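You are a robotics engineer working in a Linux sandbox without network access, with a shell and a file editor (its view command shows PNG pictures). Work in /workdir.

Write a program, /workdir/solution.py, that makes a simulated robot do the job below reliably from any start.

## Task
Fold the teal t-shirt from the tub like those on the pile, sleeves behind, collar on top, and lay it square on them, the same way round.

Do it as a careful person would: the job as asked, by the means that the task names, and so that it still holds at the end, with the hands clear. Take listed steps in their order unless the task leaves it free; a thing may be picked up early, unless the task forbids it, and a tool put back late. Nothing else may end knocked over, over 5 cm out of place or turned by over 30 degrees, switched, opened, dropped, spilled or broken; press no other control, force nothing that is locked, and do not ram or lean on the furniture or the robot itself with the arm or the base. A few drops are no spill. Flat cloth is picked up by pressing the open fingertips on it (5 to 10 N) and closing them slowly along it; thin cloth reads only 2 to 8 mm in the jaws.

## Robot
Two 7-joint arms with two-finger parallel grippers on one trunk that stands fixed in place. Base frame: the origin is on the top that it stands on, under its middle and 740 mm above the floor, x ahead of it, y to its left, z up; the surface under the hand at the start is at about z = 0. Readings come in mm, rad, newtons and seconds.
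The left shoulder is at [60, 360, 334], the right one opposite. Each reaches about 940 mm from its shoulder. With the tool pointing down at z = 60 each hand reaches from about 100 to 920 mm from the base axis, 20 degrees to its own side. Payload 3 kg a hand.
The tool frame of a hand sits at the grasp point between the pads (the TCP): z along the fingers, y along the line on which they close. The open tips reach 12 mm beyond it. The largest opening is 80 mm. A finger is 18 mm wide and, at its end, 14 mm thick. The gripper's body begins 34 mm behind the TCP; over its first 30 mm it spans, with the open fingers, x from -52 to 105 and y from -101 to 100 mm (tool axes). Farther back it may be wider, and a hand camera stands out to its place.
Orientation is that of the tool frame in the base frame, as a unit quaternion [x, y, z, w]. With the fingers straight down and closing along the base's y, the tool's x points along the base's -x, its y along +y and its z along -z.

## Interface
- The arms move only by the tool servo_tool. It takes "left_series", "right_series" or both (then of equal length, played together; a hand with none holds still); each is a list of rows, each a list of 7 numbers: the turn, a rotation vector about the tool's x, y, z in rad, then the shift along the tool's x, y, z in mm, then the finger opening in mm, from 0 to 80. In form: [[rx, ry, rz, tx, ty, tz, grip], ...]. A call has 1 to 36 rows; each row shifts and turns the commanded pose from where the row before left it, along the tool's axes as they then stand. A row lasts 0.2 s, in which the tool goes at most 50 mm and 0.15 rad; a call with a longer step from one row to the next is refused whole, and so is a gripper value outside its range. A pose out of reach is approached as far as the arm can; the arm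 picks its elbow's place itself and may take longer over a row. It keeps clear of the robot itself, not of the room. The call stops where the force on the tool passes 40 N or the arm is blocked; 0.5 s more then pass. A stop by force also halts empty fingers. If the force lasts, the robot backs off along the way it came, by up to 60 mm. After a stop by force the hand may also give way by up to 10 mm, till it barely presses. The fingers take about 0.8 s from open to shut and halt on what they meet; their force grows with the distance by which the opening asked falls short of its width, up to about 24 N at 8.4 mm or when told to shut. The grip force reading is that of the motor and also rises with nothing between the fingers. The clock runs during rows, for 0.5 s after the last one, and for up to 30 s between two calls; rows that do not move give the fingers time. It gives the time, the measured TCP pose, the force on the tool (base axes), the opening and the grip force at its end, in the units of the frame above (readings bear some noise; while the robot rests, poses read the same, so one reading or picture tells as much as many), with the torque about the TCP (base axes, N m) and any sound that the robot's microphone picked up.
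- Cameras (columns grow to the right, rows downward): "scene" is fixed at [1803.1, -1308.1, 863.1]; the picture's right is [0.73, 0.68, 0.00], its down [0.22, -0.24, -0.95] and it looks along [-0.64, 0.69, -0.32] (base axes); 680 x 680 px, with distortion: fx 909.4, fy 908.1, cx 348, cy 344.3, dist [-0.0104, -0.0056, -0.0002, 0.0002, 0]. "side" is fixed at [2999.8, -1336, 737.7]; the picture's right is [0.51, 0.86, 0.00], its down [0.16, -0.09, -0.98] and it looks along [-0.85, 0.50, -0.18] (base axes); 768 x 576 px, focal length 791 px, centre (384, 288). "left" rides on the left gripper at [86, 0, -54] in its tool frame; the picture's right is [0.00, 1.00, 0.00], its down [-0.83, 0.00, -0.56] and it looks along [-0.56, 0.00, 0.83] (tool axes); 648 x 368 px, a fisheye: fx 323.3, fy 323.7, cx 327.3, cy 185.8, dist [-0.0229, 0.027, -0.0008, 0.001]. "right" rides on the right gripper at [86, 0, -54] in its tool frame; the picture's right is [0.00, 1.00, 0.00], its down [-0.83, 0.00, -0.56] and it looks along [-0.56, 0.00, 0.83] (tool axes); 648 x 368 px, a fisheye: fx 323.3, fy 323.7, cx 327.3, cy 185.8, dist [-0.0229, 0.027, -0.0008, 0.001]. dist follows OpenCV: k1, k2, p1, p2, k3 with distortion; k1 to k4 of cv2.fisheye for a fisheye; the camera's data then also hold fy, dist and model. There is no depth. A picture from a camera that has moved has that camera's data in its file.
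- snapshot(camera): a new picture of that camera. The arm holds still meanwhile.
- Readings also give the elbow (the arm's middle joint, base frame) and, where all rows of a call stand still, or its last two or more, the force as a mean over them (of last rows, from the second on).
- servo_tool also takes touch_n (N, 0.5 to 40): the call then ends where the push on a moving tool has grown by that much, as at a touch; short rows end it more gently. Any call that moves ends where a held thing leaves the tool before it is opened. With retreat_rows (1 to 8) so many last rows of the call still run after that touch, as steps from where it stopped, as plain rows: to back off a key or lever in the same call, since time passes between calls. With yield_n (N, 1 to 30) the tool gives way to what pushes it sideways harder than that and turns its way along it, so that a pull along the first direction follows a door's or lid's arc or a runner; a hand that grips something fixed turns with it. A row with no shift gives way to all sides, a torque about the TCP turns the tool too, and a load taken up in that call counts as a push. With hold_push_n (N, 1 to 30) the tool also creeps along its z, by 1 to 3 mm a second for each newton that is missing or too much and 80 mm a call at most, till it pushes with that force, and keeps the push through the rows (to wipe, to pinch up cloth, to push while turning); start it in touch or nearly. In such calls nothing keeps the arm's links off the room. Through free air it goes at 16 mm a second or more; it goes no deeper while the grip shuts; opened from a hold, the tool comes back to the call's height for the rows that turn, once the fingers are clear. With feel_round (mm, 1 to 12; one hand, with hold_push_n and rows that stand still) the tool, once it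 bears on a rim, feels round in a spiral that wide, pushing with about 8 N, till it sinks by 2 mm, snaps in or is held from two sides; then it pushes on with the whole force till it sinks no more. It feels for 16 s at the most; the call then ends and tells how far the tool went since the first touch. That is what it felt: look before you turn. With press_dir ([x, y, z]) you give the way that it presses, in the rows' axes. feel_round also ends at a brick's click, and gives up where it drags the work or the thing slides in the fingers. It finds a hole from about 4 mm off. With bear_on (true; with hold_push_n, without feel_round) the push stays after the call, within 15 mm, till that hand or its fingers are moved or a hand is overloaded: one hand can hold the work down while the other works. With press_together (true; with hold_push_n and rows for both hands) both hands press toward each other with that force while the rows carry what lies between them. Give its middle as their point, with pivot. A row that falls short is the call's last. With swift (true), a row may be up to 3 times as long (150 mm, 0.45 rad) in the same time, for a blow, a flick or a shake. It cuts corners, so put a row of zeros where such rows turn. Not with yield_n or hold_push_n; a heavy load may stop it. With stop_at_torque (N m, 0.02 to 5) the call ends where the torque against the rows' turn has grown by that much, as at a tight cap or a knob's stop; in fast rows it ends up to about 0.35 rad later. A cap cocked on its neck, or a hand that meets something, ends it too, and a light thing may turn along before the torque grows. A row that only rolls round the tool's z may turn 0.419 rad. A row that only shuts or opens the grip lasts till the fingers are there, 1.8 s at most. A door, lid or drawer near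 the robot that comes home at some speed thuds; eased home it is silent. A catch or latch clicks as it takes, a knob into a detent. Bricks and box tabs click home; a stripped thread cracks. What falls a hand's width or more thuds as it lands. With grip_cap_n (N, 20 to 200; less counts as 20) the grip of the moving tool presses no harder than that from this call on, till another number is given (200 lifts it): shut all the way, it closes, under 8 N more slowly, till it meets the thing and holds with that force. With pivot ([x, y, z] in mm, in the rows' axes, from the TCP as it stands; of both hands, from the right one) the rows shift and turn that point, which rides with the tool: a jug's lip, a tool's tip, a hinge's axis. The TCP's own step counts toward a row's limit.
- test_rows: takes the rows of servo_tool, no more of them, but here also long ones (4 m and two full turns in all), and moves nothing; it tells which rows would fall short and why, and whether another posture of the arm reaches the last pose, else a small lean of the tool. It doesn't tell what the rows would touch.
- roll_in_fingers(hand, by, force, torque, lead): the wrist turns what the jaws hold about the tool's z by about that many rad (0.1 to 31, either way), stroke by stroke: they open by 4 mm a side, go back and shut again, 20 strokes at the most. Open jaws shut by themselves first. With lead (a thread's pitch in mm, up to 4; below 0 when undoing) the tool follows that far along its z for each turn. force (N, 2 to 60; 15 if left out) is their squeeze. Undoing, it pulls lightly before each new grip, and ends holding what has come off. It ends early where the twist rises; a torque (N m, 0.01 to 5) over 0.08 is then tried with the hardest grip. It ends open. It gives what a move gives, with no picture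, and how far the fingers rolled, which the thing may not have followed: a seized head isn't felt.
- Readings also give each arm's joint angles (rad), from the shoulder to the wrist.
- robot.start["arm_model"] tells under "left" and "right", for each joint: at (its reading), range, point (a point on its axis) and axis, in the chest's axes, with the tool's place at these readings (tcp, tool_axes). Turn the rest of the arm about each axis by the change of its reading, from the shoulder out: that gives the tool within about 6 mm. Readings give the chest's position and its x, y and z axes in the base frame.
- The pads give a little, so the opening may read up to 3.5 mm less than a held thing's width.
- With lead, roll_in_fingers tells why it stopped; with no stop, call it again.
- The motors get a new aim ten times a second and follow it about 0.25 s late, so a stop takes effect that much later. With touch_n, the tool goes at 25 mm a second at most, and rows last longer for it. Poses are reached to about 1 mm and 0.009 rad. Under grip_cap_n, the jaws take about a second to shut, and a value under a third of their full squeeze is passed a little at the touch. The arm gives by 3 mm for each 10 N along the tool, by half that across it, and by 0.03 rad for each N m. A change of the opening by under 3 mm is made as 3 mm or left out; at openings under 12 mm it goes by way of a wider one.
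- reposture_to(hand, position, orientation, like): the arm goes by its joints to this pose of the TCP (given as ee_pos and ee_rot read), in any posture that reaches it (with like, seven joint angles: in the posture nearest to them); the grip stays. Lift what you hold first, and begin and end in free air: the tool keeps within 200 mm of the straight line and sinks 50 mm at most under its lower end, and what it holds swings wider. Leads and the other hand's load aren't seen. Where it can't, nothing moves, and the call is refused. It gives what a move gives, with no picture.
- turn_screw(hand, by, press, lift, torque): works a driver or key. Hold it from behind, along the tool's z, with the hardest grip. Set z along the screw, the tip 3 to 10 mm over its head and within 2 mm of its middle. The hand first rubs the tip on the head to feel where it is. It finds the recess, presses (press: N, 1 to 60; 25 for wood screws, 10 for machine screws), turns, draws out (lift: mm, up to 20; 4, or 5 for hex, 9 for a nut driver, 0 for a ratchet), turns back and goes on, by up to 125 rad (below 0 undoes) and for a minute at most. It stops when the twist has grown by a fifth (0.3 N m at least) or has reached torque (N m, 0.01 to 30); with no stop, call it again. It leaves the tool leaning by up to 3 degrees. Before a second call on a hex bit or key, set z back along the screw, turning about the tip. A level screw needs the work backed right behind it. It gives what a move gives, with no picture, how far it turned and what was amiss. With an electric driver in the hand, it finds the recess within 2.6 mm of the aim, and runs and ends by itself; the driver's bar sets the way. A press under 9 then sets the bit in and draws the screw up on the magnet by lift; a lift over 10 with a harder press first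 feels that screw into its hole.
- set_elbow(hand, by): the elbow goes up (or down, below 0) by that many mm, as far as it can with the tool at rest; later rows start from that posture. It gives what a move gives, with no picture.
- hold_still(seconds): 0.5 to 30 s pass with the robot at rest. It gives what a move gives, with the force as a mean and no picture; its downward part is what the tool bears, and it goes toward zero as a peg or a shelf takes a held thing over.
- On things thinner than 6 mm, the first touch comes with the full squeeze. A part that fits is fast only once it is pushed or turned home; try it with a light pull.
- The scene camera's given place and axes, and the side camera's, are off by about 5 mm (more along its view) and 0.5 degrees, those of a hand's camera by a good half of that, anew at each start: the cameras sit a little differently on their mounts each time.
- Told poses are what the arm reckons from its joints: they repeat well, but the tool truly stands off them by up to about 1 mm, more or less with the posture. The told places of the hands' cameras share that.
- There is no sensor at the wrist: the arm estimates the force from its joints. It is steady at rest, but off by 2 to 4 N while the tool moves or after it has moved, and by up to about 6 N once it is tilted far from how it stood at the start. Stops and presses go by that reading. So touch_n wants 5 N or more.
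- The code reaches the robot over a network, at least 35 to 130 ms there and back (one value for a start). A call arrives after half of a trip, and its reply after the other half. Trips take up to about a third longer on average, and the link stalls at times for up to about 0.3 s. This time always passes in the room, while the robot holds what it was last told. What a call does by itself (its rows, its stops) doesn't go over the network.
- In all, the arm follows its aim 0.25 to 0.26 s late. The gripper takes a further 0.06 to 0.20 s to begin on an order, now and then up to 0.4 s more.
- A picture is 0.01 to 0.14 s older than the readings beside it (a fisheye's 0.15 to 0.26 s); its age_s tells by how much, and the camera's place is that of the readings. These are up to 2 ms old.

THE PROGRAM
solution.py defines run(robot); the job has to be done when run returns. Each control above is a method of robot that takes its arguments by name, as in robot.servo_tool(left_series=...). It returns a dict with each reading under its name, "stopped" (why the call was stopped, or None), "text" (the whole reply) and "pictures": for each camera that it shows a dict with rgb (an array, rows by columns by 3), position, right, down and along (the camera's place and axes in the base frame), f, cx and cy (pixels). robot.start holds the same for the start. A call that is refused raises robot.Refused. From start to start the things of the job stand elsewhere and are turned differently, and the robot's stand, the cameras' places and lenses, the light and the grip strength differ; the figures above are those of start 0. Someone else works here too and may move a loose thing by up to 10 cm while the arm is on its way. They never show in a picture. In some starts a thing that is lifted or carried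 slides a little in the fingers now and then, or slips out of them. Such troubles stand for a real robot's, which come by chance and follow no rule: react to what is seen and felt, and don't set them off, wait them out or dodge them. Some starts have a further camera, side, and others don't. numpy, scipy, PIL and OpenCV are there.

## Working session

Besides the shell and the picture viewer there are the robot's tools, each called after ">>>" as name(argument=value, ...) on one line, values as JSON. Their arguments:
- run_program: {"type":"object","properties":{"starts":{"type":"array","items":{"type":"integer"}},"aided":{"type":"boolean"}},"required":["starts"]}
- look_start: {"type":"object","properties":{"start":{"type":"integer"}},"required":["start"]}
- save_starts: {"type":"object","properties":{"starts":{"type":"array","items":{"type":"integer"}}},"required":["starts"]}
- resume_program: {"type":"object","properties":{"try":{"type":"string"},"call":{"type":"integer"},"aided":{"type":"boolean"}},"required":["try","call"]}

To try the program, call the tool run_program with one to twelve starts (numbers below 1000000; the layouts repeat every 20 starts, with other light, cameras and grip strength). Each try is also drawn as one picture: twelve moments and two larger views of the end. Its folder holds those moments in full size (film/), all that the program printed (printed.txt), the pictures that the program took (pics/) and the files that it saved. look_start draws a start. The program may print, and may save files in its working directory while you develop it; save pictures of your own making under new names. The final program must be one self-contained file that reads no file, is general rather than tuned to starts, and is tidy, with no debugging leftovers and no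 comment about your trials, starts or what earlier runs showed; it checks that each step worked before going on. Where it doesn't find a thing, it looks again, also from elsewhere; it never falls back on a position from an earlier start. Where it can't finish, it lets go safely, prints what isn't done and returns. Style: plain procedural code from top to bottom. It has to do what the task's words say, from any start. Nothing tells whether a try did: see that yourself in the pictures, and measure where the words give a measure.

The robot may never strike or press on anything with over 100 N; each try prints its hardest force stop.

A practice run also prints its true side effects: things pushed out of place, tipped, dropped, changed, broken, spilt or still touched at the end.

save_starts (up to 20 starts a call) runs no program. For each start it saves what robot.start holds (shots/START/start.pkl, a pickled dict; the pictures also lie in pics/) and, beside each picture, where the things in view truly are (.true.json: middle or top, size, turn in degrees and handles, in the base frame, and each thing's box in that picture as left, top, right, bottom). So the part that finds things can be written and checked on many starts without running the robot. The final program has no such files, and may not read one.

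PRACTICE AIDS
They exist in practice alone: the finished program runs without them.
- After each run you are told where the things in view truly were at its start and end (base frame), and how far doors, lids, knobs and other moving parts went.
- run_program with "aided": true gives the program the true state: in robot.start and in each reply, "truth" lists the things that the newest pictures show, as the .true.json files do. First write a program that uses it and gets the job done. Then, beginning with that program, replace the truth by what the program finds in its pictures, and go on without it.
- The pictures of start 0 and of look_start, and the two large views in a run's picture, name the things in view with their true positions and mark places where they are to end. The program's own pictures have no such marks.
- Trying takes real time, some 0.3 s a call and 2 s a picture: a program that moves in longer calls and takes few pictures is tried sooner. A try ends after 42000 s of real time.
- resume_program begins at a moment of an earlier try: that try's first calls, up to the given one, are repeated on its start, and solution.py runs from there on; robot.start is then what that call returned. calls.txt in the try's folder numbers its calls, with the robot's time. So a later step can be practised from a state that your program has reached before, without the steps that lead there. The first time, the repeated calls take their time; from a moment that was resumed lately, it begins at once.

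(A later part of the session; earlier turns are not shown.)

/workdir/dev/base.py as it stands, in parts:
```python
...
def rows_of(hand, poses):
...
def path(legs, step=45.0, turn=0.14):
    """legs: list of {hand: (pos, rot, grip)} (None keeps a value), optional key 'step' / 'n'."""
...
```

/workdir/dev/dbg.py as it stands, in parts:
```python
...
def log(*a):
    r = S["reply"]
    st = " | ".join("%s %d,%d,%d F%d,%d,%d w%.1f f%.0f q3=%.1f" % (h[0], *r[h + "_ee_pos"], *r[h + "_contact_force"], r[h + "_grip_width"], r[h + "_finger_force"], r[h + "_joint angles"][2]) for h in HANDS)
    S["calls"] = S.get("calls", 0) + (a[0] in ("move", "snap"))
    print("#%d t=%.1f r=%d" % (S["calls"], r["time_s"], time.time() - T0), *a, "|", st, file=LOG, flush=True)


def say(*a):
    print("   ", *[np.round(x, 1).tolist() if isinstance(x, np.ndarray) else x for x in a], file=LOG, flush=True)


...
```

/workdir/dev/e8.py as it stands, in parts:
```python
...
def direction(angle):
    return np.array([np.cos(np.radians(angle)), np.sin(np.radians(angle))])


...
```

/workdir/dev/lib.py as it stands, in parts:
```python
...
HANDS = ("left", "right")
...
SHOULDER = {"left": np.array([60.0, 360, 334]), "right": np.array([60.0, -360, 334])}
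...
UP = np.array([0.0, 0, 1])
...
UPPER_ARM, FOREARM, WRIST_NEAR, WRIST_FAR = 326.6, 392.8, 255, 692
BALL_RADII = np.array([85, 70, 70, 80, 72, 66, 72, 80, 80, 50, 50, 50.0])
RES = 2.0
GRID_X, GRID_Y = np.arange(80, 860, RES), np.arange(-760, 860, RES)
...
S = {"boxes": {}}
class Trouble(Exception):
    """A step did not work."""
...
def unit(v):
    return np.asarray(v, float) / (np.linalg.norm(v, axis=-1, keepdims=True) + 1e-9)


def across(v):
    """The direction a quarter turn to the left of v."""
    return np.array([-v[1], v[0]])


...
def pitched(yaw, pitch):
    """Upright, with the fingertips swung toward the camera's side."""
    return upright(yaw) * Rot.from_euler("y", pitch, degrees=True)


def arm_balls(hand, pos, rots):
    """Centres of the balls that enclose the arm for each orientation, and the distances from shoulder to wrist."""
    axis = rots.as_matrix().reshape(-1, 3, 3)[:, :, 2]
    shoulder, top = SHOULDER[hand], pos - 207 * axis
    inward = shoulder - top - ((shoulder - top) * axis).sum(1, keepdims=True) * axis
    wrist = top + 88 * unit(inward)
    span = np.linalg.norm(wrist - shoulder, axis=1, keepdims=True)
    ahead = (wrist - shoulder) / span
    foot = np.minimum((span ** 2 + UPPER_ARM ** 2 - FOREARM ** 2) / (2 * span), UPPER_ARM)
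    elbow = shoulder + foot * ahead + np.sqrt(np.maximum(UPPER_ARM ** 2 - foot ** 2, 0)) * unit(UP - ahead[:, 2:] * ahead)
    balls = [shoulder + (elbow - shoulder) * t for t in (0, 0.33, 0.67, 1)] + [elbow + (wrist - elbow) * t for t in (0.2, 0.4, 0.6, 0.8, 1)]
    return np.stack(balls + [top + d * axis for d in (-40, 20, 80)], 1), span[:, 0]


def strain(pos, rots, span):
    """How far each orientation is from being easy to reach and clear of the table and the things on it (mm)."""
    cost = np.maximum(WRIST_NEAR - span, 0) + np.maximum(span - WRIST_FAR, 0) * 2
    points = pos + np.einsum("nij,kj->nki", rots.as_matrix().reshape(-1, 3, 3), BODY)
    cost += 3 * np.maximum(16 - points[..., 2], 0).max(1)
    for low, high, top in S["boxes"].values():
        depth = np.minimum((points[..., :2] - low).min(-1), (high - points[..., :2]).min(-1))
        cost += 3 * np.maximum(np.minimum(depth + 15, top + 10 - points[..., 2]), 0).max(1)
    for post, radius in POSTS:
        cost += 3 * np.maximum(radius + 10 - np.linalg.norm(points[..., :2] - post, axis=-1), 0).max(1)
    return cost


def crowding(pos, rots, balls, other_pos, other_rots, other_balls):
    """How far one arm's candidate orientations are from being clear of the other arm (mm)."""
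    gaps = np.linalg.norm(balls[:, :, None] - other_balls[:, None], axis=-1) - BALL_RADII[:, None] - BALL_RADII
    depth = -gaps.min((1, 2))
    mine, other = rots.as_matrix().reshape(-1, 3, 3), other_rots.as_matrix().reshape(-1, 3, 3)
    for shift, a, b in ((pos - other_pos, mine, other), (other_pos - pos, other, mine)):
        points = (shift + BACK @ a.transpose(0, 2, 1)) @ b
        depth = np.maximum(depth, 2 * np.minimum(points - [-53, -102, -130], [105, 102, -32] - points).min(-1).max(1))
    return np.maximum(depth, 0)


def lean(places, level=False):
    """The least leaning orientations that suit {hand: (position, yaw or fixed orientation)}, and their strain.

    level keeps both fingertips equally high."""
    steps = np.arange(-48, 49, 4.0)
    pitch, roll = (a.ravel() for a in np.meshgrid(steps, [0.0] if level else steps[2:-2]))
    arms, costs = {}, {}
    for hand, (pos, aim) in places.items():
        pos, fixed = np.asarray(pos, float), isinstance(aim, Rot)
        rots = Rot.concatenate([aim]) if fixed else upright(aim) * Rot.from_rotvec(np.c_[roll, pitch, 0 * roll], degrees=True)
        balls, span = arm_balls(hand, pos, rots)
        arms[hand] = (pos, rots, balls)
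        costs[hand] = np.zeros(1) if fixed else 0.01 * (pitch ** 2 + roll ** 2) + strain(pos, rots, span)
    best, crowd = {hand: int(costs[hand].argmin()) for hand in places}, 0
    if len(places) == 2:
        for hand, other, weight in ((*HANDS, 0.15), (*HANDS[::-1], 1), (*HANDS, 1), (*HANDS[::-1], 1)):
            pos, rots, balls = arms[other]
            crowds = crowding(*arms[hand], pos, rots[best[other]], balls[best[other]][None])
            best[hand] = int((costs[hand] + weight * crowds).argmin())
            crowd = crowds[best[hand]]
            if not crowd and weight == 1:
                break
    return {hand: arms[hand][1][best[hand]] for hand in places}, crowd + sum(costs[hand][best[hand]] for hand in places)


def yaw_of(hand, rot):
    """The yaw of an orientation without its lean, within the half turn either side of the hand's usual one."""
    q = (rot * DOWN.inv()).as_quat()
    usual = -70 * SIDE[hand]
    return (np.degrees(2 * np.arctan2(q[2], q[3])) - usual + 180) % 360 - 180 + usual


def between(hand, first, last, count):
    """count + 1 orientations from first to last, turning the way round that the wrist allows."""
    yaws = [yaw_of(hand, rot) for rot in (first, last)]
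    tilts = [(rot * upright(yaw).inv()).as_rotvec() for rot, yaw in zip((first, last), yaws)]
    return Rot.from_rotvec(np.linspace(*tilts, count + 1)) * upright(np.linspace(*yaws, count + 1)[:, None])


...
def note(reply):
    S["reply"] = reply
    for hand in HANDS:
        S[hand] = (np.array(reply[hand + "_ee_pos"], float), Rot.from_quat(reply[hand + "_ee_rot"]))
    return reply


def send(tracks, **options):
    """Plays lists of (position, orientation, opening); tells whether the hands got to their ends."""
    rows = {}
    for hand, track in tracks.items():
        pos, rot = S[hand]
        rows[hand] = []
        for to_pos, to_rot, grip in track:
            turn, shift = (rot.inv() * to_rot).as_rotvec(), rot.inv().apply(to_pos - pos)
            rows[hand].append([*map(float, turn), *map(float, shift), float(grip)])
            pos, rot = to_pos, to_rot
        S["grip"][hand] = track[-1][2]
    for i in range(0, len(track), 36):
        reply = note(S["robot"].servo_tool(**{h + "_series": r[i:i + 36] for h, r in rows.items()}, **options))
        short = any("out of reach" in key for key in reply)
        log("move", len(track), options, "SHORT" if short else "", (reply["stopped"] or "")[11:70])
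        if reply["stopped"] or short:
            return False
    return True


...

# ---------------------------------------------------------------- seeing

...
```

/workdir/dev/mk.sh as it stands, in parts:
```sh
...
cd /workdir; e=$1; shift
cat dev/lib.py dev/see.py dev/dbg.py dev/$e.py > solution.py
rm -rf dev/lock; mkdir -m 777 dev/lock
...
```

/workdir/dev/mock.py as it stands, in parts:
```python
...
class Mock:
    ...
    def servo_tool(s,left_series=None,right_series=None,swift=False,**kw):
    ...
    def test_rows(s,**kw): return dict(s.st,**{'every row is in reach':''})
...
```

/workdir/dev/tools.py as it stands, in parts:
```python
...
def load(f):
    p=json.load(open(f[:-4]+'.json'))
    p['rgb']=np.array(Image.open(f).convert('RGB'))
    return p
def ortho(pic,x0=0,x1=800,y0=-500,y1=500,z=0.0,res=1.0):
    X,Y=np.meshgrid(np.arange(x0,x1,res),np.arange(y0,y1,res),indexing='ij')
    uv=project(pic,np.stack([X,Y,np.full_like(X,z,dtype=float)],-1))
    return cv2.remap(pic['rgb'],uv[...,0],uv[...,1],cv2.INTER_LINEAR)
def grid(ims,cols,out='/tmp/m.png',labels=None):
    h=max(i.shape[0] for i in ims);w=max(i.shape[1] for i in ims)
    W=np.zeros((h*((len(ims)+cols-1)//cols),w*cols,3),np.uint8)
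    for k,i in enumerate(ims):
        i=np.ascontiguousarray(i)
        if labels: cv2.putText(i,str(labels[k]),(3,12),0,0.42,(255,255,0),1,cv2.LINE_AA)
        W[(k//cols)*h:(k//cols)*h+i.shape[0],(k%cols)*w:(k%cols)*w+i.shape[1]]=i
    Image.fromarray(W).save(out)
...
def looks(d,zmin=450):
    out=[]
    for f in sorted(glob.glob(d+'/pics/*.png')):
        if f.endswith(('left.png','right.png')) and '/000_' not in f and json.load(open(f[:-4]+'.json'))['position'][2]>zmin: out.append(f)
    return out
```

>>> run_program(starts=[0,1,7,9], aided=true)

```text
start 0: the program ran to its end; ended at 35 s after 224 calls; force stops 0; side effects: none; picture: runs/015_start0/film.png
truly, at the start (base frame, mm): teal t-shirt middle [587.0, 171.0, 31.0], its own corners (two of the hem, then the upper outer ends) [[577.0, 204.0, 8.0], [569.0, 178.0, 1.0], [499.0, 116.0, 1.0], [688.0, 195.0, 2.0]], the middle of its top edge [603.0, 127.0, 2.0], 21% lying open; white washing tub middle [533.0, 404.0, 35.0], turned 89.0 degrees; folded teal t-shirt middle [534.0, -325.0, 31.0], turned 91.0 degrees; folded teal t-shirt middle [535.0, -328.0, 10.0], turned 89.0 degrees
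truly, at the end (base frame, mm): teal t-shirt middle [587.0, 171.0, 31.0], its own corners (two of the hem, then the upper outer ends) [[577.0, 204.0, 8.0], [569.0, 178.0, 1.0], [499.0, 116.0, 1.0], [688.0, 195.0, 2.0]], the middle of its top edge [603.0, 127.0, 2.0], 21% lying open; folded teal t-shirt middle [534.0, -325.0, 31.0], turned 91.0 degrees; folded teal t-shirt middle [535.0, -328.0, 10.0], turned 89.0 degrees; white washing tub middle [533.0, 404.0, 35.0], turned 89.0 degrees

start 1: the program ran to its end; ended at 28 s after 257 calls; force stops 0; side effects: none; picture: runs/015_start1/film.png
truly, at the start (base frame, mm): teal t-shirt middle [571.0, 138.0, 31.0], its own corners (two of the hem, then the upper outer ends) [[573.0, 172.0, 8.0], [557.0, 150.0, 1.0], [470.0, 115.0, 1.0], [674.0, 126.0, 2.0]], the middle of its top edge [571.0, 90.0, 2.0], 21% lying open; folded teal t-shirt middle [534.0, -325.0, 31.0], turned 91.0 degrees; white washing tub middle [539.0, 431.0, 35.0], turned 92.0 degrees; folded teal t-shirt middle [535.0, -328.0, 10.0], turned 89.0 degrees
truly, at the end (base frame, mm): teal t-shirt middle [571.0, 138.0, 31.0], its own corners (two of the hem, then the upper outer ends) [[573.0, 172.0, 8.0], [557.0, 150.0, 1.0], [470.0, 115.0, 1.0], [674.0, 126.0, 2.0]], the middle of its top edge [571.0, 90.0, 2.0], 21% lying open; folded teal t-shirt middle [534.0, -325.0, 31.0], turned 91.0 degrees; folded teal t-shirt middle [535.0, -328.0, 10.0], turned 89.0 degrees; white washing tub middle [539.0, 431.0, 35.0], turned 92.0 degrees

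start 7: the program ran to its end; ended at 24 s after 237 calls; force stops 0; side effects: none; picture: runs/015_start7/film.png
truly, at the start (base frame, mm): teal t-shirt middle [498.0, 132.0, 31.0], its own corners (two of the hem, then the upper outer ends) [[491.0, 166.0, 8.0], [481.0, 141.0, 1.0], [405.0, 86.0, 1.0], [601.0, 146.0, 2.0]], the middle of its top edge [510.0, 86.0, 2.0], 21% lying open; white washing tub middle [547.0, 417.0, 35.0], turned 90.0 degrees; folded teal t-shirt middle [534.0, -325.0, 31.0], turned 91.0 degrees; folded teal t-shirt middle [535.0, -328.0, 10.0], turned 89.0 degrees; cutlery caddy middle [530.0, 470.0, -145.0], turned 90.0 degrees; teaspoon cup middle [420.0, 470.0, -142.0], turned 90.0 degrees
truly, at the end (base frame, mm): teal t-shirt middle [498.0, 132.0, 31.0], its own corners (two of the hem, then the upper outer ends) [[491.0, 166.0, 8.0], [481.0, 141.0, 1.0], [405.0, 86.0, 1.0], [601.0, 146.0, 2.0]], the middle of its top edge [510.0, 86.0, 2.0], 21% lying open; folded teal t-shirt middle [534.0, -325.0, 31.0], turned 91.0 degrees; folded teal t-shirt middle [535.0, -328.0, 10.0], turned 89.0 degrees; white washing tub middle [547.0, 417.0, 35.0], turned 90.0 degrees

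start 9: the program ran to its end; ended at 20 s after 269 calls; force stops 0; side effects: none; picture: runs/015_start9/film.png
truly, at the start (base frame, mm): teal t-shirt middle [506.0, 125.0, 31.0], its own corners (two of the hem, then the upper outer ends) [[491.0, 156.0, 8.0], [487.0, 129.0, 1.0], [427.0, 57.0, 1.0], [602.0, 163.0, 2.0]], the middle of its top edge [528.0, 83.0, 2.0], 22% lying open; folded teal t-shirt middle [534.0, -325.0, 31.0], turned 91.0 degrees; folded teal t-shirt middle [535.0, -328.0, 10.0], turned 89.0 degrees; white washing tub middle [554.0, 403.0, 35.0], turned 89.0 degrees
truly, at the end (base frame, mm): teal t-shirt middle [506.0, 125.0, 31.0], its own corners (two of the hem, then the upper outer ends) [[491.0, 156.0, 8.0], [487.0, 129.0, 1.0], [427.0, 57.0, 1.0], [602.0, 163.0, 2.0]], the middle of its top edge [528.0, 83.0, 2.0], 22% lying open; folded teal t-shirt middle [534.0, -325.0, 31.0], turned 91.0 degrees; folded teal t-shirt middle [535.0, -328.0, 10.0], turned 89.0 degrees; white washing tub middle [554.0, 403.0, 35.0], turned 89.0 degrees
```

```bash
cd /workdir; cat > dev/cal.py <<'E'
import json,glob,re,sys,collections
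sys.path.insert(0,'/workdir/dev')
from lib import *
D=[json.loads(l) for f in glob.glob('/workdir/runs/015_*/log.txt') for l in open(f) if l.startswith('{')]
for d in D:
    m=[(int(a),h,why) for h,a,why in re.findall(r'(left|right) hand would fall short: row [^(]*\(row (\d+): ([^;]*);',d['text'])]
    d['first']=min(m) if m else (99,'','ok')
if __name__=='__main__':
    print(len(D)); print(collections.Counter((d['fam'],d['first'][2]) for d in D))
    for fam in (0,1,2):
        print(fam,sorted(collections.Counter(d['first'][0] for d in D if d['fam']==fam and 'other arm' in d['first'][2]).items()))
    T=collections.defaultdict(list)
    for d in D:
        if d['fam']==0 and (d['first'][2]=='ok' or 'other arm' in d['first'][2]):
            c=d['cfg'][0]; T[(c['left'][4],c['right'][4])].append((round(c['left'][1]-110),round(c['left'][0]),110-6*(d['first'][0]-2) if d['first'][0]<99 else 0))
    for k in sorted(T): print(k,len(T[k]),[t for t in sorted(T[k]) if t[2]>44][:22])
E
python3 dev/cal.py
```

```text
983
Counter({(0, 'ok'): 434, (2, 'the arm would meet the other arm'): 254, (1, 'the arm would meet the other arm'): 165, (1, 'ok'): 74, (0, 'the arm would meet the other arm'): 33, (0, 'the arm is stretched'): 11, (2, 'the arm is stretched'): 4, (2, "the arm would meet the robot's body"): 3, (2, 'joint 4 at its end (1 is at the shoulder)'): 2, (2, 'joint 2, 4 at its end (1 is at the shoulder)'): 1, (0, 'joint 1 at its end (1 is at the shoulder)'): 1, (0, "the arm would meet the robot's body"): 1})
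0 [(9, 2), (10, 5), (11, 2), (12, 6), (13, 12), (14, 1), (15, 5)]
1 [(5, 1), (6, 7), (7, 20), (8, 21), (9, 18), (10, 28), (11, 17), (12, 19), (13, 13), (14, 8), (15, 13)]
2 [(5, 2), (6, 3), (7, 19), (8, 56), (9, 61), (10, 96), (11, 16), (12, 1)]
(-24.0, -24.0) 59 []
(-24.0, -12.0) 53 []
(-24.0, 0.0) 59 [(-374, 528, 56)]
(-12.0, -24.0) 67 []
(-12.0, -12.0) 63 [(-325, 431, 62), (-302, 448, 56), (-299, 332, 62), (-209, 380, 62), (-198, 390, 62)]
(-12.0, 0.0) 42 [(-355, 423, 50), (-340, 444, 68)]
(0.0, -24.0) 42 [(-263, 425, 50)]
(0.0, -12.0) 45 [(-294, 384, 50), (-80, 383, 68), (-62, 454, 62)]
(0.0, 0.0) 37 [(-160, 364, 50), (43, 371, 50), (69, 369, 50)]
```

```bash
cd /workdir && cat > dev/cal2.py <<'E'
from cal import *
from scipy.optimize import minimize
def balls(hand,c):
    c=np.array(c); pos=c[:,:3]; rots=Rot.concatenate([pitched(y,p) for y,p in c[:,3:5]]); M=rots.as_matrix(); axis=M[:,:,2]
    shoulder, top = SHOULDER[hand], pos - 207 * axis
    inward = unit(shoulder - top - ((shoulder - top) * axis).sum(1, keepdims=True) * axis)
    wrist = top + 88 * inward
    span = np.linalg.norm(wrist - shoulder, axis=1, keepdims=True); ahead = (wrist - shoulder) / span
    foot = np.minimum((span ** 2 + UPPER_ARM ** 2 - FOREARM ** 2) / (2 * span), UPPER_ARM)
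    elbow = shoulder + foot * ahead + np.sqrt(np.maximum(UPPER_ARM ** 2 - foot ** 2, 0)) * unit(UP - ahead[:, 2:] * ahead)
    side=np.cross(axis,inward)
    B=[shoulder+(elbow-shoulder)*t for t in (0,.5,1)]+[elbow+(wrist-elbow)*.3]+[elbow+(wrist-elbow)*t+70*side for t in (.6,.8,1)]+[wrist]+[top+d*axis for d in (-30,50)]+[pos+M@p for p in ([0,60,-70],[0,-60,-70],[80,0,-55])]
    return np.stack(B,1)
G=np.array([0,0,0,1,2,2,3,4,5,6,7,7,8])
E=[d for d in D if (d['first'][2]=='ok' or 'other arm' in d['first'][2])]
for d in E:
    a,b=(balls(h,[c[h] for c in d['cfg']]) for h in HANDS); d['dist']=np.linalg.norm(a[:,:,None]-b[:,None],axis=-1)
dist=np.array([d['dist'] for d in E]); first=np.array([d['first'][0]-2 for d in E]); fam=np.array([d['fam'] for d in E])
def gaps(r):
    R=r[G]; return (dist-R[:,None]-R).min((2,3))
def resid(r):
    g=gaps(r); hit=first<14; i=np.arange(len(g)); f=np.clip(first,1,13)
    return np.where(hit,(g[i,f]+g[i,f-1])/2,np.minimum(g.min(1),0))
r0=np.array([80,65,50,60,70,55,50,50,35.])
res=minimize(lambda r:np.sqrt(resid(r)**2+25).mean()+0.0005*((r-r0)**2).sum(),r0,method='Powell'); r=res.x
print(r.round()); e=resid(r)
for k in (0,1,2): print(k,'hit',np.percentile(e[(fam==k)&(first<14)],[0,5,50,95,100]).round(),'ok',np.percentile(e[(fam==k)&(first>=14)],[0,5,50]).round() if k<2 else '')
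# the stops of run 013
for l,rr in (((417,-276,260),(434,-384,243)),((359,-193,276),(356,-329,277)),((475,-172,114),(484,-277,107)),((545,-167,147),(566,-272,128)),((457,-252,92),(448,-395,84))):
    for p in (0,-14,-24):
        a,b=balls('left',[[*l,-90,p]])[0],balls('right',[[*rr,90,p]])[0]; print(round((np.linalg.norm(a[:,None]-b,axis=-1)-r[G][:,None]-r[G]).min()),end=' ')
    print()
E
cd dev && python3 cal2.py
```

```text
[80. 68. 30. 57. 92. 52. 52. 43. 34.]
0 hit [-30. -20.   1.  71.  72.] ok [-51. -41.   0.]
1 hit [-28. -16.  13.  41.  57.] ok [-30. -22.   0.]
2 hit [-32. -15.   2.  37.  53.] ok 
-36 34 80 
14 83 106 
-20 53 76 
-30 47 78 
-3 67 114 
```

```bash
cd /workdir/dev && python3 - <<'E'
from cal import *
T=collections.defaultdict(list)
for d in D:
    if d['fam']==1:
        c=d['cfg'][0]; T[(c['right'][4],c['left'][2])].append((round(c['right'][0]-c['left'][0]),round(c['left'][3]),round(c['right'][1]),200-18*(d['first'][0]-2) if d['first'][0]<99 else -99))
for k in sorted(T):
    if k[0]<0: print(k,[t for t in sorted(T[k]) if t[0]>185 and t[3]>-30])
T=collections.defaultdict(list)
for d in D:
    if d['fam']==2 and 'other' in d['first'][2]:
        c=d['cfg'][min(13,d['first'][0]-2)]; T[c['left'][0]>c['right'][0]].append(round(abs(c['left'][0]-c['right'][0])))
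for k in T: print('left far' if k else 'right far',np.percentile(T[k],[0,10,50,90,100]))
for d in D:
    if d['fam']==2 and 'other' not in d['first'][2]: print(d['first'],d['cfg'][max(0,min(13,d['first'][0]-2))])
E
```

```text
(-35.0, 15.0) []
(-35.0, 120.0) [(187, -130, -6, -16), (189, -130, 37, -16)]
(-35.0, 300.0) [(187, -130, -23, 20), (195, -130, 4, 38), (195, -90, 44, 2), (208, -130, -108, 20), (212, -180, -61, 20), (214, -180, 45, -16), (224, -90, -147, 2), (225, -180, 30, -16), (225, -130, 4, 2), (227, -90, 5, -16), (243, -180, -112, 20), (252, -90, -126, -16), (253, -180, -116, 2)]
(-20.0, 15.0) []
(-20.0, 120.0) [(191, -130, -72, 20), (192, -180, 62, 20), (193, -90, 108, 38), (209, -90, -104, 2), (213, -90, -65, 20), (215, -90, -129, 2)]
(-20.0, 300.0) [(193, -90, -159, 74), (199, -180, 92, 56), (206, -90, 18, 38), (210, -180, -51, 56), (212, -180, 103, 38), (214, -180, -41, 56), (215, -130, -43, 74), (216, -180, -128, 56), (216, -180, 104, 20), (217, -130, 8, 74), (219, -130, 132, 38), (231, -130, 117, 38), (233, -90, -128, 38), (235, -90, 32, 38), (236, -180, 12, 38), (239, -180, 126, 20), (240, -180, 67, 20), (256, -180, 100, -16)]
left far [181. 207. 226. 245. 265.]
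right far [185.  203.4 226.  245.  265. ]
(2, 'left', 'joint 2, 4 at its end (1 is at the shoulder)') {'left': [250.0, 192.5, 128.7, 0.0, 0.0, 0.0], 'right': [529.0, 192.5, 128.7, 180.0, 0.0, 0.0]}
(2, 'right', 'the arm is stretched') {'left': [303.8, 196.1, 60.4, 0.0, 0.0, 0.0], 'right': [683.8, 196.1, 60.4, 180.0, 0.0, 0.0]}
(2, 'right', 'the arm is stretched') {'left': [298.7, 178.2, 113.9, 0.0, 0.0, 0.0], 'right': [678.7, 178.2, 113.9, 180.0, 0.0, 0.0]}
(9, 'left', "the arm would meet the robot's body") {'left': [374.4, 197.8, 197.1, 0.0, 0.0, 0.0], 'right': [611.0, 197.8, 197.1, 180.0, 0.0, 0.0]}
(8, 'left', "the arm would meet the robot's body") {'left': [320.7, 182.2, 124.0, 0.0, 0.0, 0.0], 'right': [533.2, 182.2, 124.0, 180.0, 0.0, 0.0]}
(9, 'left', "the arm would meet the robot's body") {'left': [330.5, 182.6, 159.7, 0.0, 0.0, 0.0], 'right': [529.6, 182.6, 159.7, 180.0, 0.0, 0.0]}
(2, 'left', 'joint 4 at its end (1 is at the shoulder)') {'left': [250.0, 192.9, 111.6, 0.0, 0.0, 0.0], 'right': [609.3, 192.9, 111.6, 180.0, 0.0, 0.0]}
(2, 'right', 'the arm is stretched') {'left': [291.5, 193.0, 83.0, 0.0, 0.0, 0.0], 'right': [671.5, 193.0, 83.0, 180.0, 0.0, 0.0]}
(2, 'right', 'the arm is stretched') {'left': [308.3, 163.3, 199.9, 0.0, 0.0, 0.0], 'right': [688.3, 163.3, 199.9, 180.0, 0.0, 0.0]}
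(2, 'left', 'joint 4 at its end (1 is at the shoulder)') {'left': [250.0, 196.1, 91.9, 0.0, 0.0, 0.0], 'right': [591.3, 196.1, 91.9, 180.0, 0.0, 0.0]}
```

```bash
cd /workdir && python3 - <<'E'
import sys; sys.path.insert(0,'dev')
from tools import *
ims=[];lab=[]
for s in (81,85,92,94,97):
    d=f'runs/013_start{s}'; fs=looks(d,500); x,y,_=load(fs[0])['position']
    fs=[f for f in fs if abs(load(f)['position'][2]-560)>20]
    T=open(d+'/log.txt').read(); import re
    e=float(re.search(r'edge (\S+)',T)[1]); py=float(re.search(r'pile \[\S+ (\S+)\]',T)[1])
    fs=fs[:-1][-5:] if s!=81 and s!=94 else fs[:-1]
    for k in range(5):
        ims.append(ortho(load(fs[k]),e-520,e+50,py+80,py+660,z=4,res=2.3) if k<len(fs) else np.zeros((9,9,3),np.uint8)); lab.append(f's{s} '+os.path.basename(fs[k])[:-4] if k<len(fs) else '')
grid(ims,5,'/tmp/m.png',lab)
E
grep -h "truth" runs/013_start97/log.txt | cut -c1-260 | head -8; grep -h "pinch [0-9]" runs/013_start97/log.txt | head -5
```

```text
    truth {'centre': [520.0, 306.0, 31.0], 'top_z': 101.0, 'own_corners': [[513.0, 340.0, 8.0], [503.0, 315.0, 1.0], [427.0, 260.0, 1.0], [623.0, 320.0, 2.0]], 'lies_open': 0.21, 'neck': [532.0, 260.0, 2.0]}
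    truth {'centre': [520.0, 306.0, 31.0], 'top_z': 101.0, 'own_corners': [[513.0, 340.0, 8.0], [503.0, 315.0, 1.0], [427.0, 260.0, 1.0], [623.0, 320.0, 2.0]], 'lies_open': 0.21, 'neck': [532.0, 260.0, 2.0]}
    truth {'centre': [564.0, 254.0, 22.0], 'top_z': 64.0, 'own_corners': [[543.0, 318.0, 6.0], [523.0, 302.0, 1.0], [435.0, 263.0, 1.0], [684.0, 257.0, 1.0]], 'lies_open': 0.26, 'neck': [556.0, 228.0, 2.0]}
    truth {'centre': [567.0, 257.0, 32.0], 'top_z': 89.0, 'own_corners': [[546.0, 315.0, 5.0], [525.0, 301.0, 1.0], [439.0, 263.0, 1.0], [690.0, 263.0, 2.0]], 'lies_open': 0.24, 'neck': [575.0, 232.0, 2.0]}
    truth {'centre': [596.0, 148.0, 14.0], 'top_z': 74.0, 'own_corners': [[448.0, 53.0, 5.0], [422.0, 219.0, 3.0], [591.0, 338.0, 1.0], [589.0, 31.0, 10.0]], 'lies_open': 0.44, 'neck': [588.0, 99.0, 11.0]}
    truth {'centre': [492.0, 151.0, 9.0], 'top_z': 39.0, 'own_corners': [[661.0, 60.0, 27.0], [613.0, 179.0, 7.0], [377.0, 353.0, 7.0], [424.0, 84.0, 9.0]], 'lies_open': 0.58, 'neck': [297.0, 112.0, 16.0]}
    truth {'centre': [506.0, 168.0, 7.0], 'top_z': 41.0, 'own_corners': [[668.0, 49.0, 2.0], [697.0, 191.0, 16.0], [477.0, 255.0, 1.0], [325.0, -3.0, 6.0]], 'lies_open': 0.72, 'neck': [333.0, 242.0, 20.0]}
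    truth {'centre': [476.0, 117.0, 12.0], 'top_z': 45.0, 'own_corners': [[635.0, 43.0, 1.0], [712.0, 196.0, 15.0], [409.0, 117.0, 1.0], [294.0, 13.0, 4.0]], 'lies_open': 0.51, 'neck': [338.0, 257.0, 13.0]}
    pinch 1 left [612.0, 316.0] -50 lean 8
    pinch 0 right [634.0, 160.0] 110 lean 4
    pinch 0 left [422.0, 266.0] -90 lean 0
    pinch 0 left [442.0, 220.0] -78 lean 0 right [480.0, 46.0] 102 lean 0
    pinch 0 left [606.0, 232.0] -76 lean 0 right [654.0, 44.0] 104 lean 0
```

View /tmp/m.png

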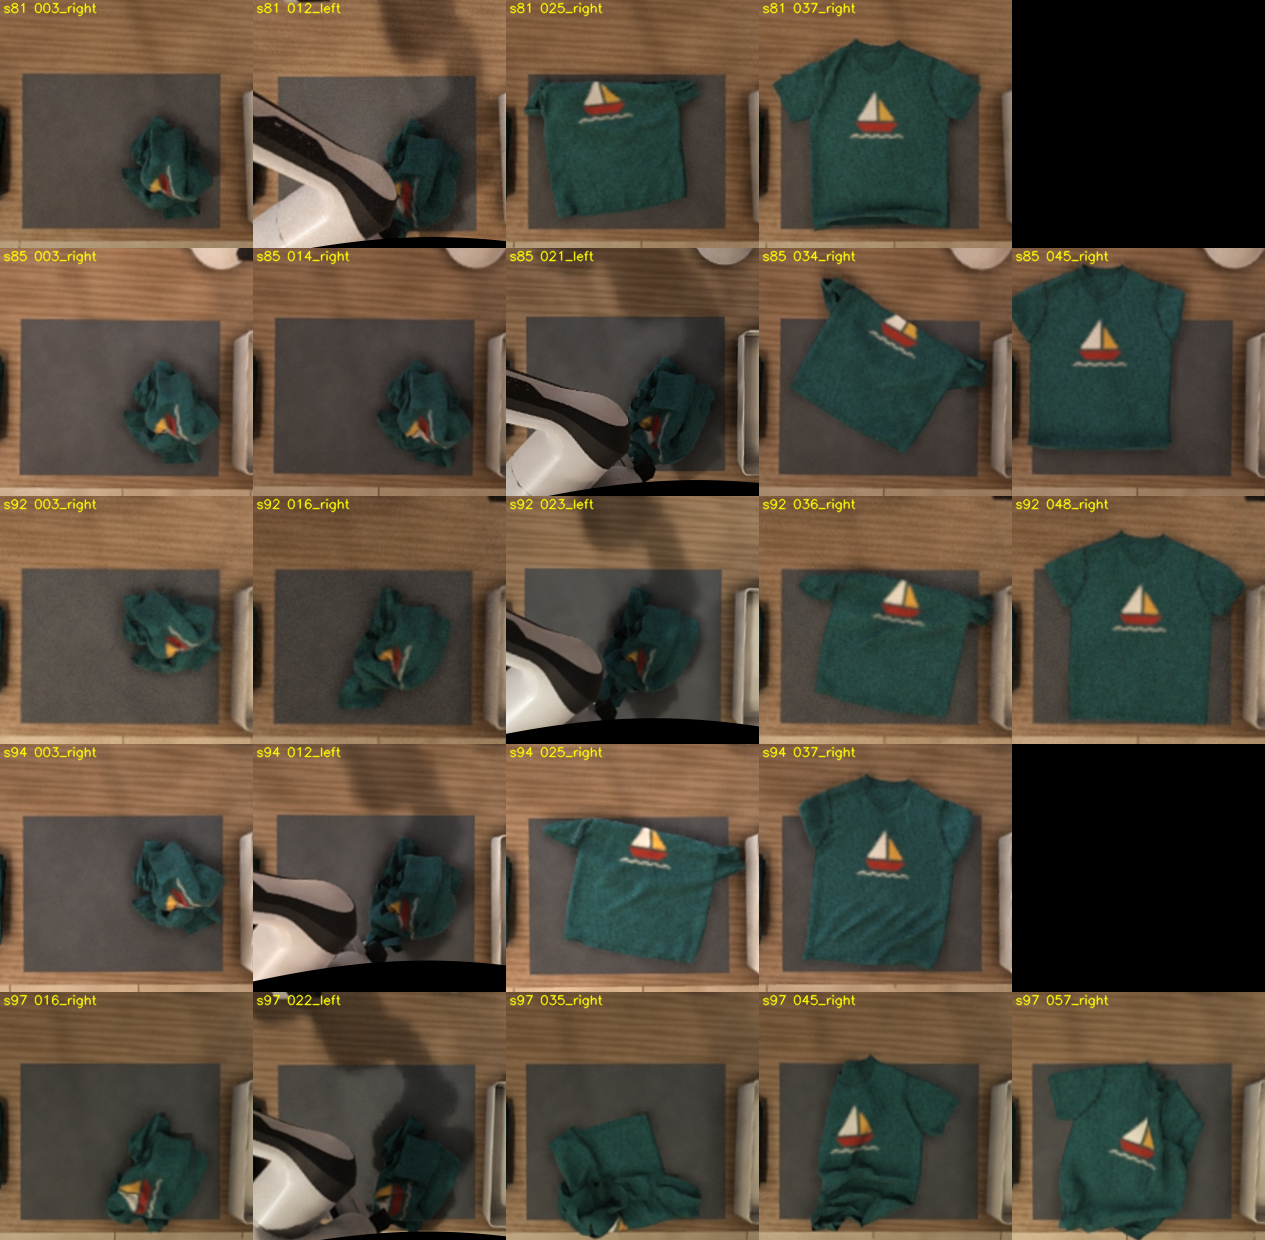

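```bash
cd /workdir && grep -n "def take_by_cuffs" -A22 dev/e8.py | head -40; python3 - <<'E'
import sys,re,ast; sys.path.insert(0,'dev')
from tools import *
ims=[];lab=[]
for s in (100,81,82,83,85,86,87,91,92,93,94,97):
    d=f'runs/013_start{s}'; T=open(d+'/log.txt').read(); p=load(looks(d,500)[0])
    tr=[ast.literal_eval(x) for x in re.findall(r'truth (\{.*\})',T)]
    N,F=np.array(tr[0]['own_corners'])[2:,:2]
    m=re.search(r'pinch \d+ (\w+) \[(\S+), (\S+)\] (\S+)',T); xy=np.array([float(m[2]),float(m[3])]); yaw=float(m[4])
    x0,y0=F[0]-110,F[1]-75
    im=ortho(p,x0,x0+150,y0,y0+150,z=6,res=0.5); im=np.clip(im*1.8,0,255).astype(np.uint8)
    P=lambda q:(int((q[1]-y0)*2),int((q[0]-x0)*2))
    cv2.circle(im,P(F),4,(255,0,255),-1)
    c=direction(yaw+90); 
    for w in (1,-1): cv2.line(im,P(xy+w*c*20+across(c)*9),P(xy+w*c*20-across(c)*9),(255,255,0),2)
    L=re.findall(r'#\d+ .*snap \| l (\S+) .*\| r (\S+) .*',T); h=np.array(L[2][m[1]=='right'].split(','),float)
    ims.append(im[:300,:300]); lab.append(f"s{s} {m[1]} gap {np.linalg.norm(h-tr[2]['own_corners'][3]):.0f}")
grid(ims,4,'/tmp/m.png',lab)
E
```

```text
(no output)
```

View /tmp/m.png

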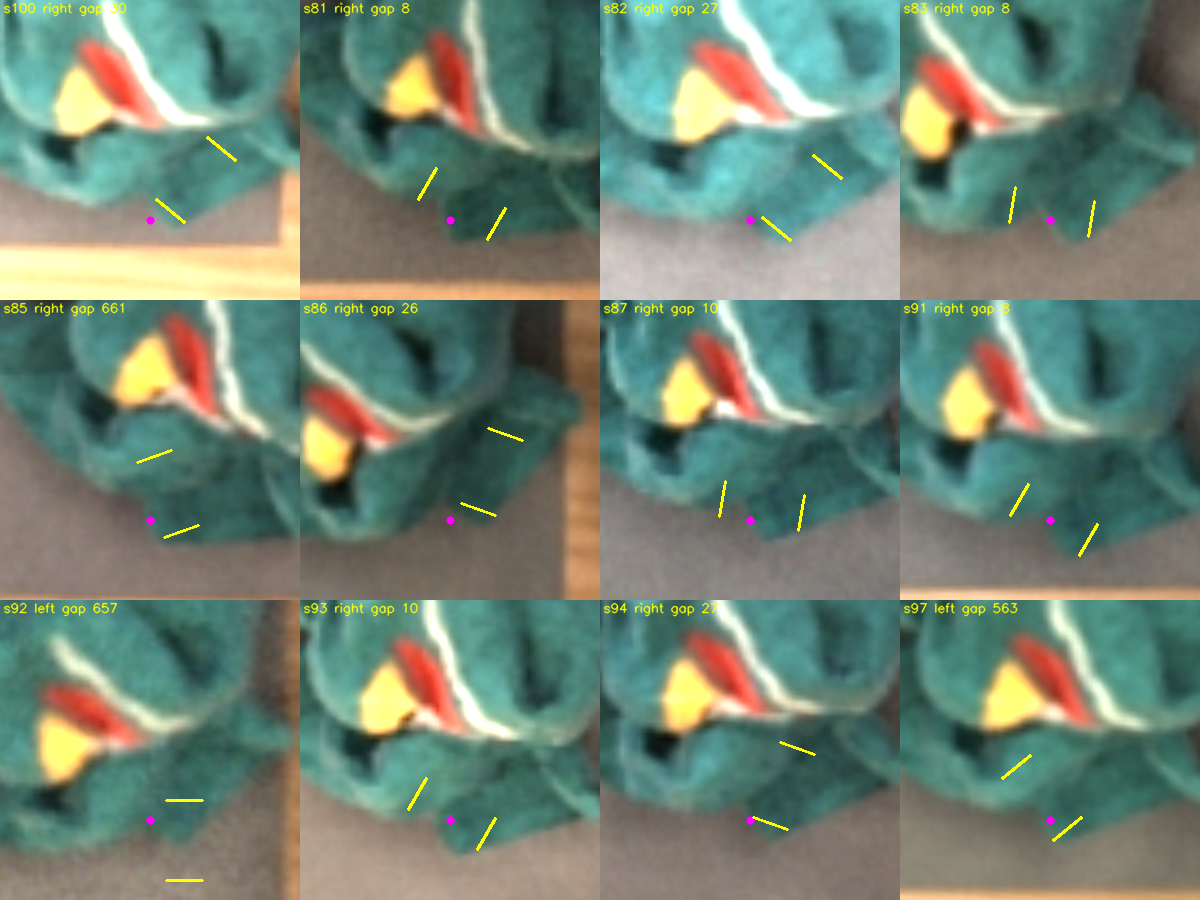

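```bash
cd /workdir && python3 - <<'E'
import sys,re,ast; sys.path.insert(0,'dev')
from tools import *
ims=[];lab=[]
for s in (100,81,82,83,85,86,87,91,92,93,94,97):
    d=f'runs/013_start{s}'; T=open(d+'/log.txt').read(); fs=looks(d,500); k=[i for i,f in enumerate(fs) if 'left' in f][0]; p=load(fs[k])
    tr=[ast.literal_eval(x) for x in re.findall(r'truth (\{.*\})',T)]
    N,F=np.array(tr[k]['own_corners'])[2:,:2]
    m=re.search(r'near .*\n *pinch \d+ (\w+) \[(\S+), (\S+)\] (\S+)',T); xy=np.array([float(m[2]),float(m[3])]); yaw=float(m[4])
    x0,y0=N[0]-50,N[1]-70
    im=ortho(p,x0,x0+125,y0,y0+150,z=6,res=0.5); im=np.clip(im*(75/np.percentile(im[...,1],30)),0,255).astype(np.uint8)
    P=lambda q:(int((q[1]-y0)*2),int((q[0]-x0)*2))
    cv2.circle(im,P(N),4,(255,0,255),-1)
    c=direction(yaw+90); 
    for w in (1,-1): cv2.line(im,P(xy+w*c*20+across(c)*9),P(xy+w*c*20-across(c)*9),(255,255,0),2)
    h=re.search(r'half (\d+)',T); w=re.search(r"touch_n.*\| l \S+ \S+ (w\S+).*\| r \S+ \S+ (w\S+)",T)
    ims.append(im[:250,:300]); lab.append(f"s{s} {h and h[1]} {w and w[1]+w[2]}")
grid(ims,4,'/tmp/m.png',lab)
E
grep -n "cuff" dev/e8.py | head
```

```text
179:    cuff = q[(q[:, 0] > 230)]
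180:    cuff = cuff[np.argmax(cuff @ [0.35, side])] + [-10, -14 * side]
182:    say("fold over", cuff, hem)
183:    points = line_up(world(*hem, frame), world(*cuff, frame))
```

View /tmp/m.png

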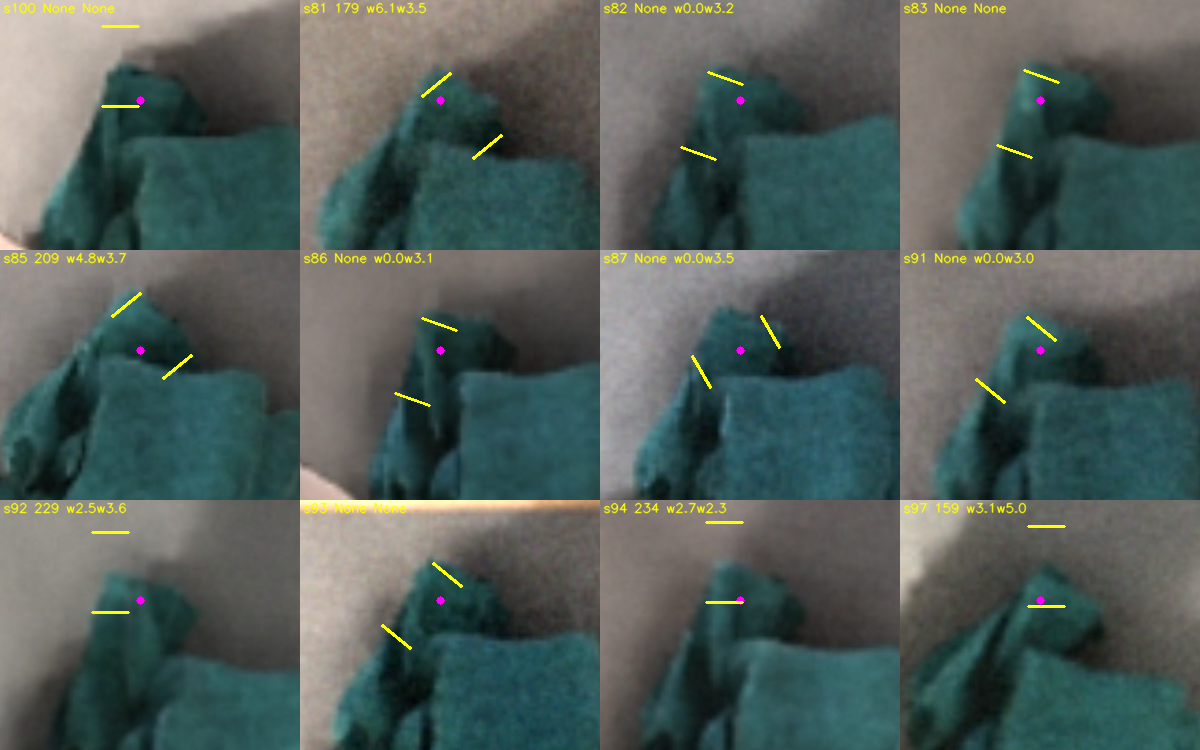

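```bash
cd /workdir && cp dev/lib.py dev/lib_v2.py && python3 - <<'E'
s=open('dev/lib.py').read()
s=s.replace("""BALL_RADII = np.array([85, 70, 70, 80, 72, 66, 72, 80, 80, 50, 50, 50.0])
""","""HAND_BALLS = np.array([[0, 60, -70], [0, -60, -70], [80, 0, -55.0]])
BALL_RADII = np.array([80, 80, 80, 68, 32, 32, 57, 88, 52, 52, 43, 43, 34.0])
""")
a=s.index("def arm_balls"); b=s.index("def strain")
s=s[:a]+'''def arm_balls(hand, pos, rots):
    """Centres of the balls that enclose the arm for each orientation, and the distances from shoulder to wrist."""
    axes = rots.as_matrix().reshape(-1, 3, 3)
    axis = axes[:, :, 2]
    shoulder, top = SHOULDER[hand], pos - 207 * axis
    inward = unit(shoulder - top - ((shoulder - top) * axis).sum(1, keepdims=True) * axis)
    wrist = top + 88 * inward
    span = np.linalg.norm(wrist - shoulder, axis=1, keepdims=True)
    ahead = (wrist - shoulder) / span
    foot = np.minimum((span ** 2 + UPPER_ARM ** 2 - FOREARM ** 2) / (2 * span), UPPER_ARM)
    elbow = shoulder + foot * ahead + np.sqrt(np.maximum(UPPER_ARM ** 2 - foot ** 2, 0)) * unit(UP - ahead[:, 2:] * ahead)
    balls = [shoulder + (elbow - shoulder) * t for t in (0, 0.5, 1)]
    balls += [elbow + (wrist - elbow) * t + bulge * np.cross(axis, inward) for t, bulge in ((0.3, 0), (0.6, 70), (0.8, 70), (1, 70), (1, 0))]
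    balls += [top + d * axis for d in (-30, 50)] + [pos + axes @ centre for centre in HAND_BALLS]
    return np.stack(balls, 1), span[:, 0]


'''+s[b:]
s=s.replace("def crowding(pos, rots, balls, other_pos, other_rots, other_balls):","def crowding(pos, rots, balls, other_pos, other_rots, other_balls, margin):")
s=s.replace("    depth = -gaps.min((1, 2))\n","    depth = margin - gaps.min((1, 2))\n")
s=s.replace("def lean(places, level=False):","def lean(places, level=False, margin=25):")
s=s.replace("balls[best[other]][None])","balls[best[other]][None], margin)")
a=s.index("def send("); b=s.index("# ---------------------------------------------------------------- seeing")
s=s[:a]+'''def rows_of(hand, track):
    """The rows that lead the hand through a list of (position, orientation, opening)."""
    rows, (pos, rot) = [], S[hand]
    for to_pos, to_rot, grip in track:
        rows.append([*map(float, (rot.inv() * to_rot).as_rotvec()), *map(float, rot.inv().apply(to_pos - pos)), float(grip)])
        pos, rot = to_pos, to_rot
    return rows


def send(tracks, **options):
    """Plays the hands' tracks; only an awaited touch may end them early."""
    rows = {hand: rows_of(hand, track) for hand, track in tracks.items()}
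    S["grip"].update({hand: track[-1][2] for hand, track in tracks.items()})
    for i in range(0, max(map(len, rows.values())), 36):
        reply = note(S["robot"].servo_tool(**{h + "_series": r[i:i + 36] for h, r in rows.items()}, **options))
        short = [f"{key}: {reply[key]}" for key in reply if "out of reach" in key]
        log("move", max(map(len, rows.values())), options, *short, (reply["stopped"] or "")[11:70])
        if reply["stopped"] and "touch_n" in options:
            return
        if reply["stopped"] or short:
            raise Trouble(reply["stopped"] or short[0])


def tracks_of(legs, margin):
    """Each leg maps hands to (position, yaw or orientation, opening), None keeping a value.

    It may also give the longest "step" of a row, its least number of "rows" and "level" fingertips."""
    hands = [h for h in HANDS if any(h in leg for leg in legs)]
    now = {h: (*S[h], S["grip"][h]) for h in HANDS}
    tracks = {h: [] for h in hands}
    for leg in legs:
        goal, count, step = {}, leg.get("rows", 1), leg.get("step", 47)
        for h in HANDS:
            pos, aim, grip = (*leg.get(h, ()), None, None, None)[:3]
            if aim is None:
                aim = now[h][1] if pos is None else yaw_of(h, now[h][1])
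            goal[h] = [now[h][0] if pos is None else np.array(pos, float), aim, now[h][2] if grip is None else grip]
        for h, rot in lean({h: goal[h][:2] for h in HANDS}, leg.get("level", False), margin)[0].items():
            goal[h][1] = rot
        for h in hands:
            rots = between(h, now[h][1], goal[h][1], 12)
            turn = 12 * (rots[:-1].inv() * rots[1:]).magnitude().max()
            count = max(count, np.linalg.norm(goal[h][0] - now[h][0]) / step, turn / (0.42 if step > 50 else 0.14))
        count = int(np.ceil(count))
        for h in hands:
            rots = between(h, now[h][1], goal[h][1], count)
            tracks[h] += [(pos, rots[k], goal[h][2]) for k, pos in enumerate(np.linspace(now[h][0], goal[h][0], count + 1)) if k]
        now = goal
    return tracks


def plan(legs):
    """Tracks for the legs that the robot says it can follow, leaning the arms further apart if need be; else None."""
    for margin in (25, 55, 85, 120):
        tracks = tracks_of(legs, margin)
        samples = {h: track[::-(-len(track) // -36) * -1][::-1] for h, track in tracks.items()}
        reply = S["robot"].test_rows(**{h + "_series": rows_of(h, track) for h, track in samples.items()})
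        if not any("fall short" in key for key in reply):
            return tracks
        say("test", margin, reply["text"][:330].replace("\\n", " / "))
    return None


def go(*legs, **options):
    tracks = plan(legs)
    if tracks is None:
        raise Trouble("a move was out of the arms' reach")
    send(tracks, **options)


def set_fingers(opening, hands=HANDS):
    send({h: [(*S[h], opening)] for h in hands})


'''+s[b:]
s=s.replace("track[::-(-len(track) // -36) * -1][::-1]","track[::-1][::len(track) // 37 + 1][::-1]")
open('dev/lib.py','w').write(s)
d=open('dev/dbg.py').read()
d=d.replace('''w%.1f f%.0f q3=%.1f" % (h[0], *r[h + "_ee_pos"], *r[h + "_contact_force"], r[h + "_grip_width"], r[h + "_finger_force"], r[h + "_joint angles"][2])''','''w%.1f f%.0f lean%d e%d,%d,%d" % (h[0], *r[h + "_ee_pos"], *r[h + "_contact_force"], r[h + "_grip_width"], r[h + "_finger_force"], np.degrees(np.arccos(min(1, -S[h][1].apply(UP)[2]))), *r[h + "_elbow"])''')
d=d.replace('''    S["calls"] = S.get("calls", 0) + (a[0] in ("move", "snap"))
    print("#%d t=%.1f r=%d" % (S["calls"], ''','''    print("#t=%.1f r=%d" % (''')
open('dev/dbg.py','w').write(d)
E
python3 -c "
for n in (1,36,37,72,73,74,110,111): print(n,len(list(range(n))[::-1][::n//37+1]), len(list(range(n))[::-1][::(n+35)//36]))"
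```

```text
1 1 1
36 36 36
37 19 19
72 36 36
73 37 25
74 25 25
110 37 28
111 28 28
```

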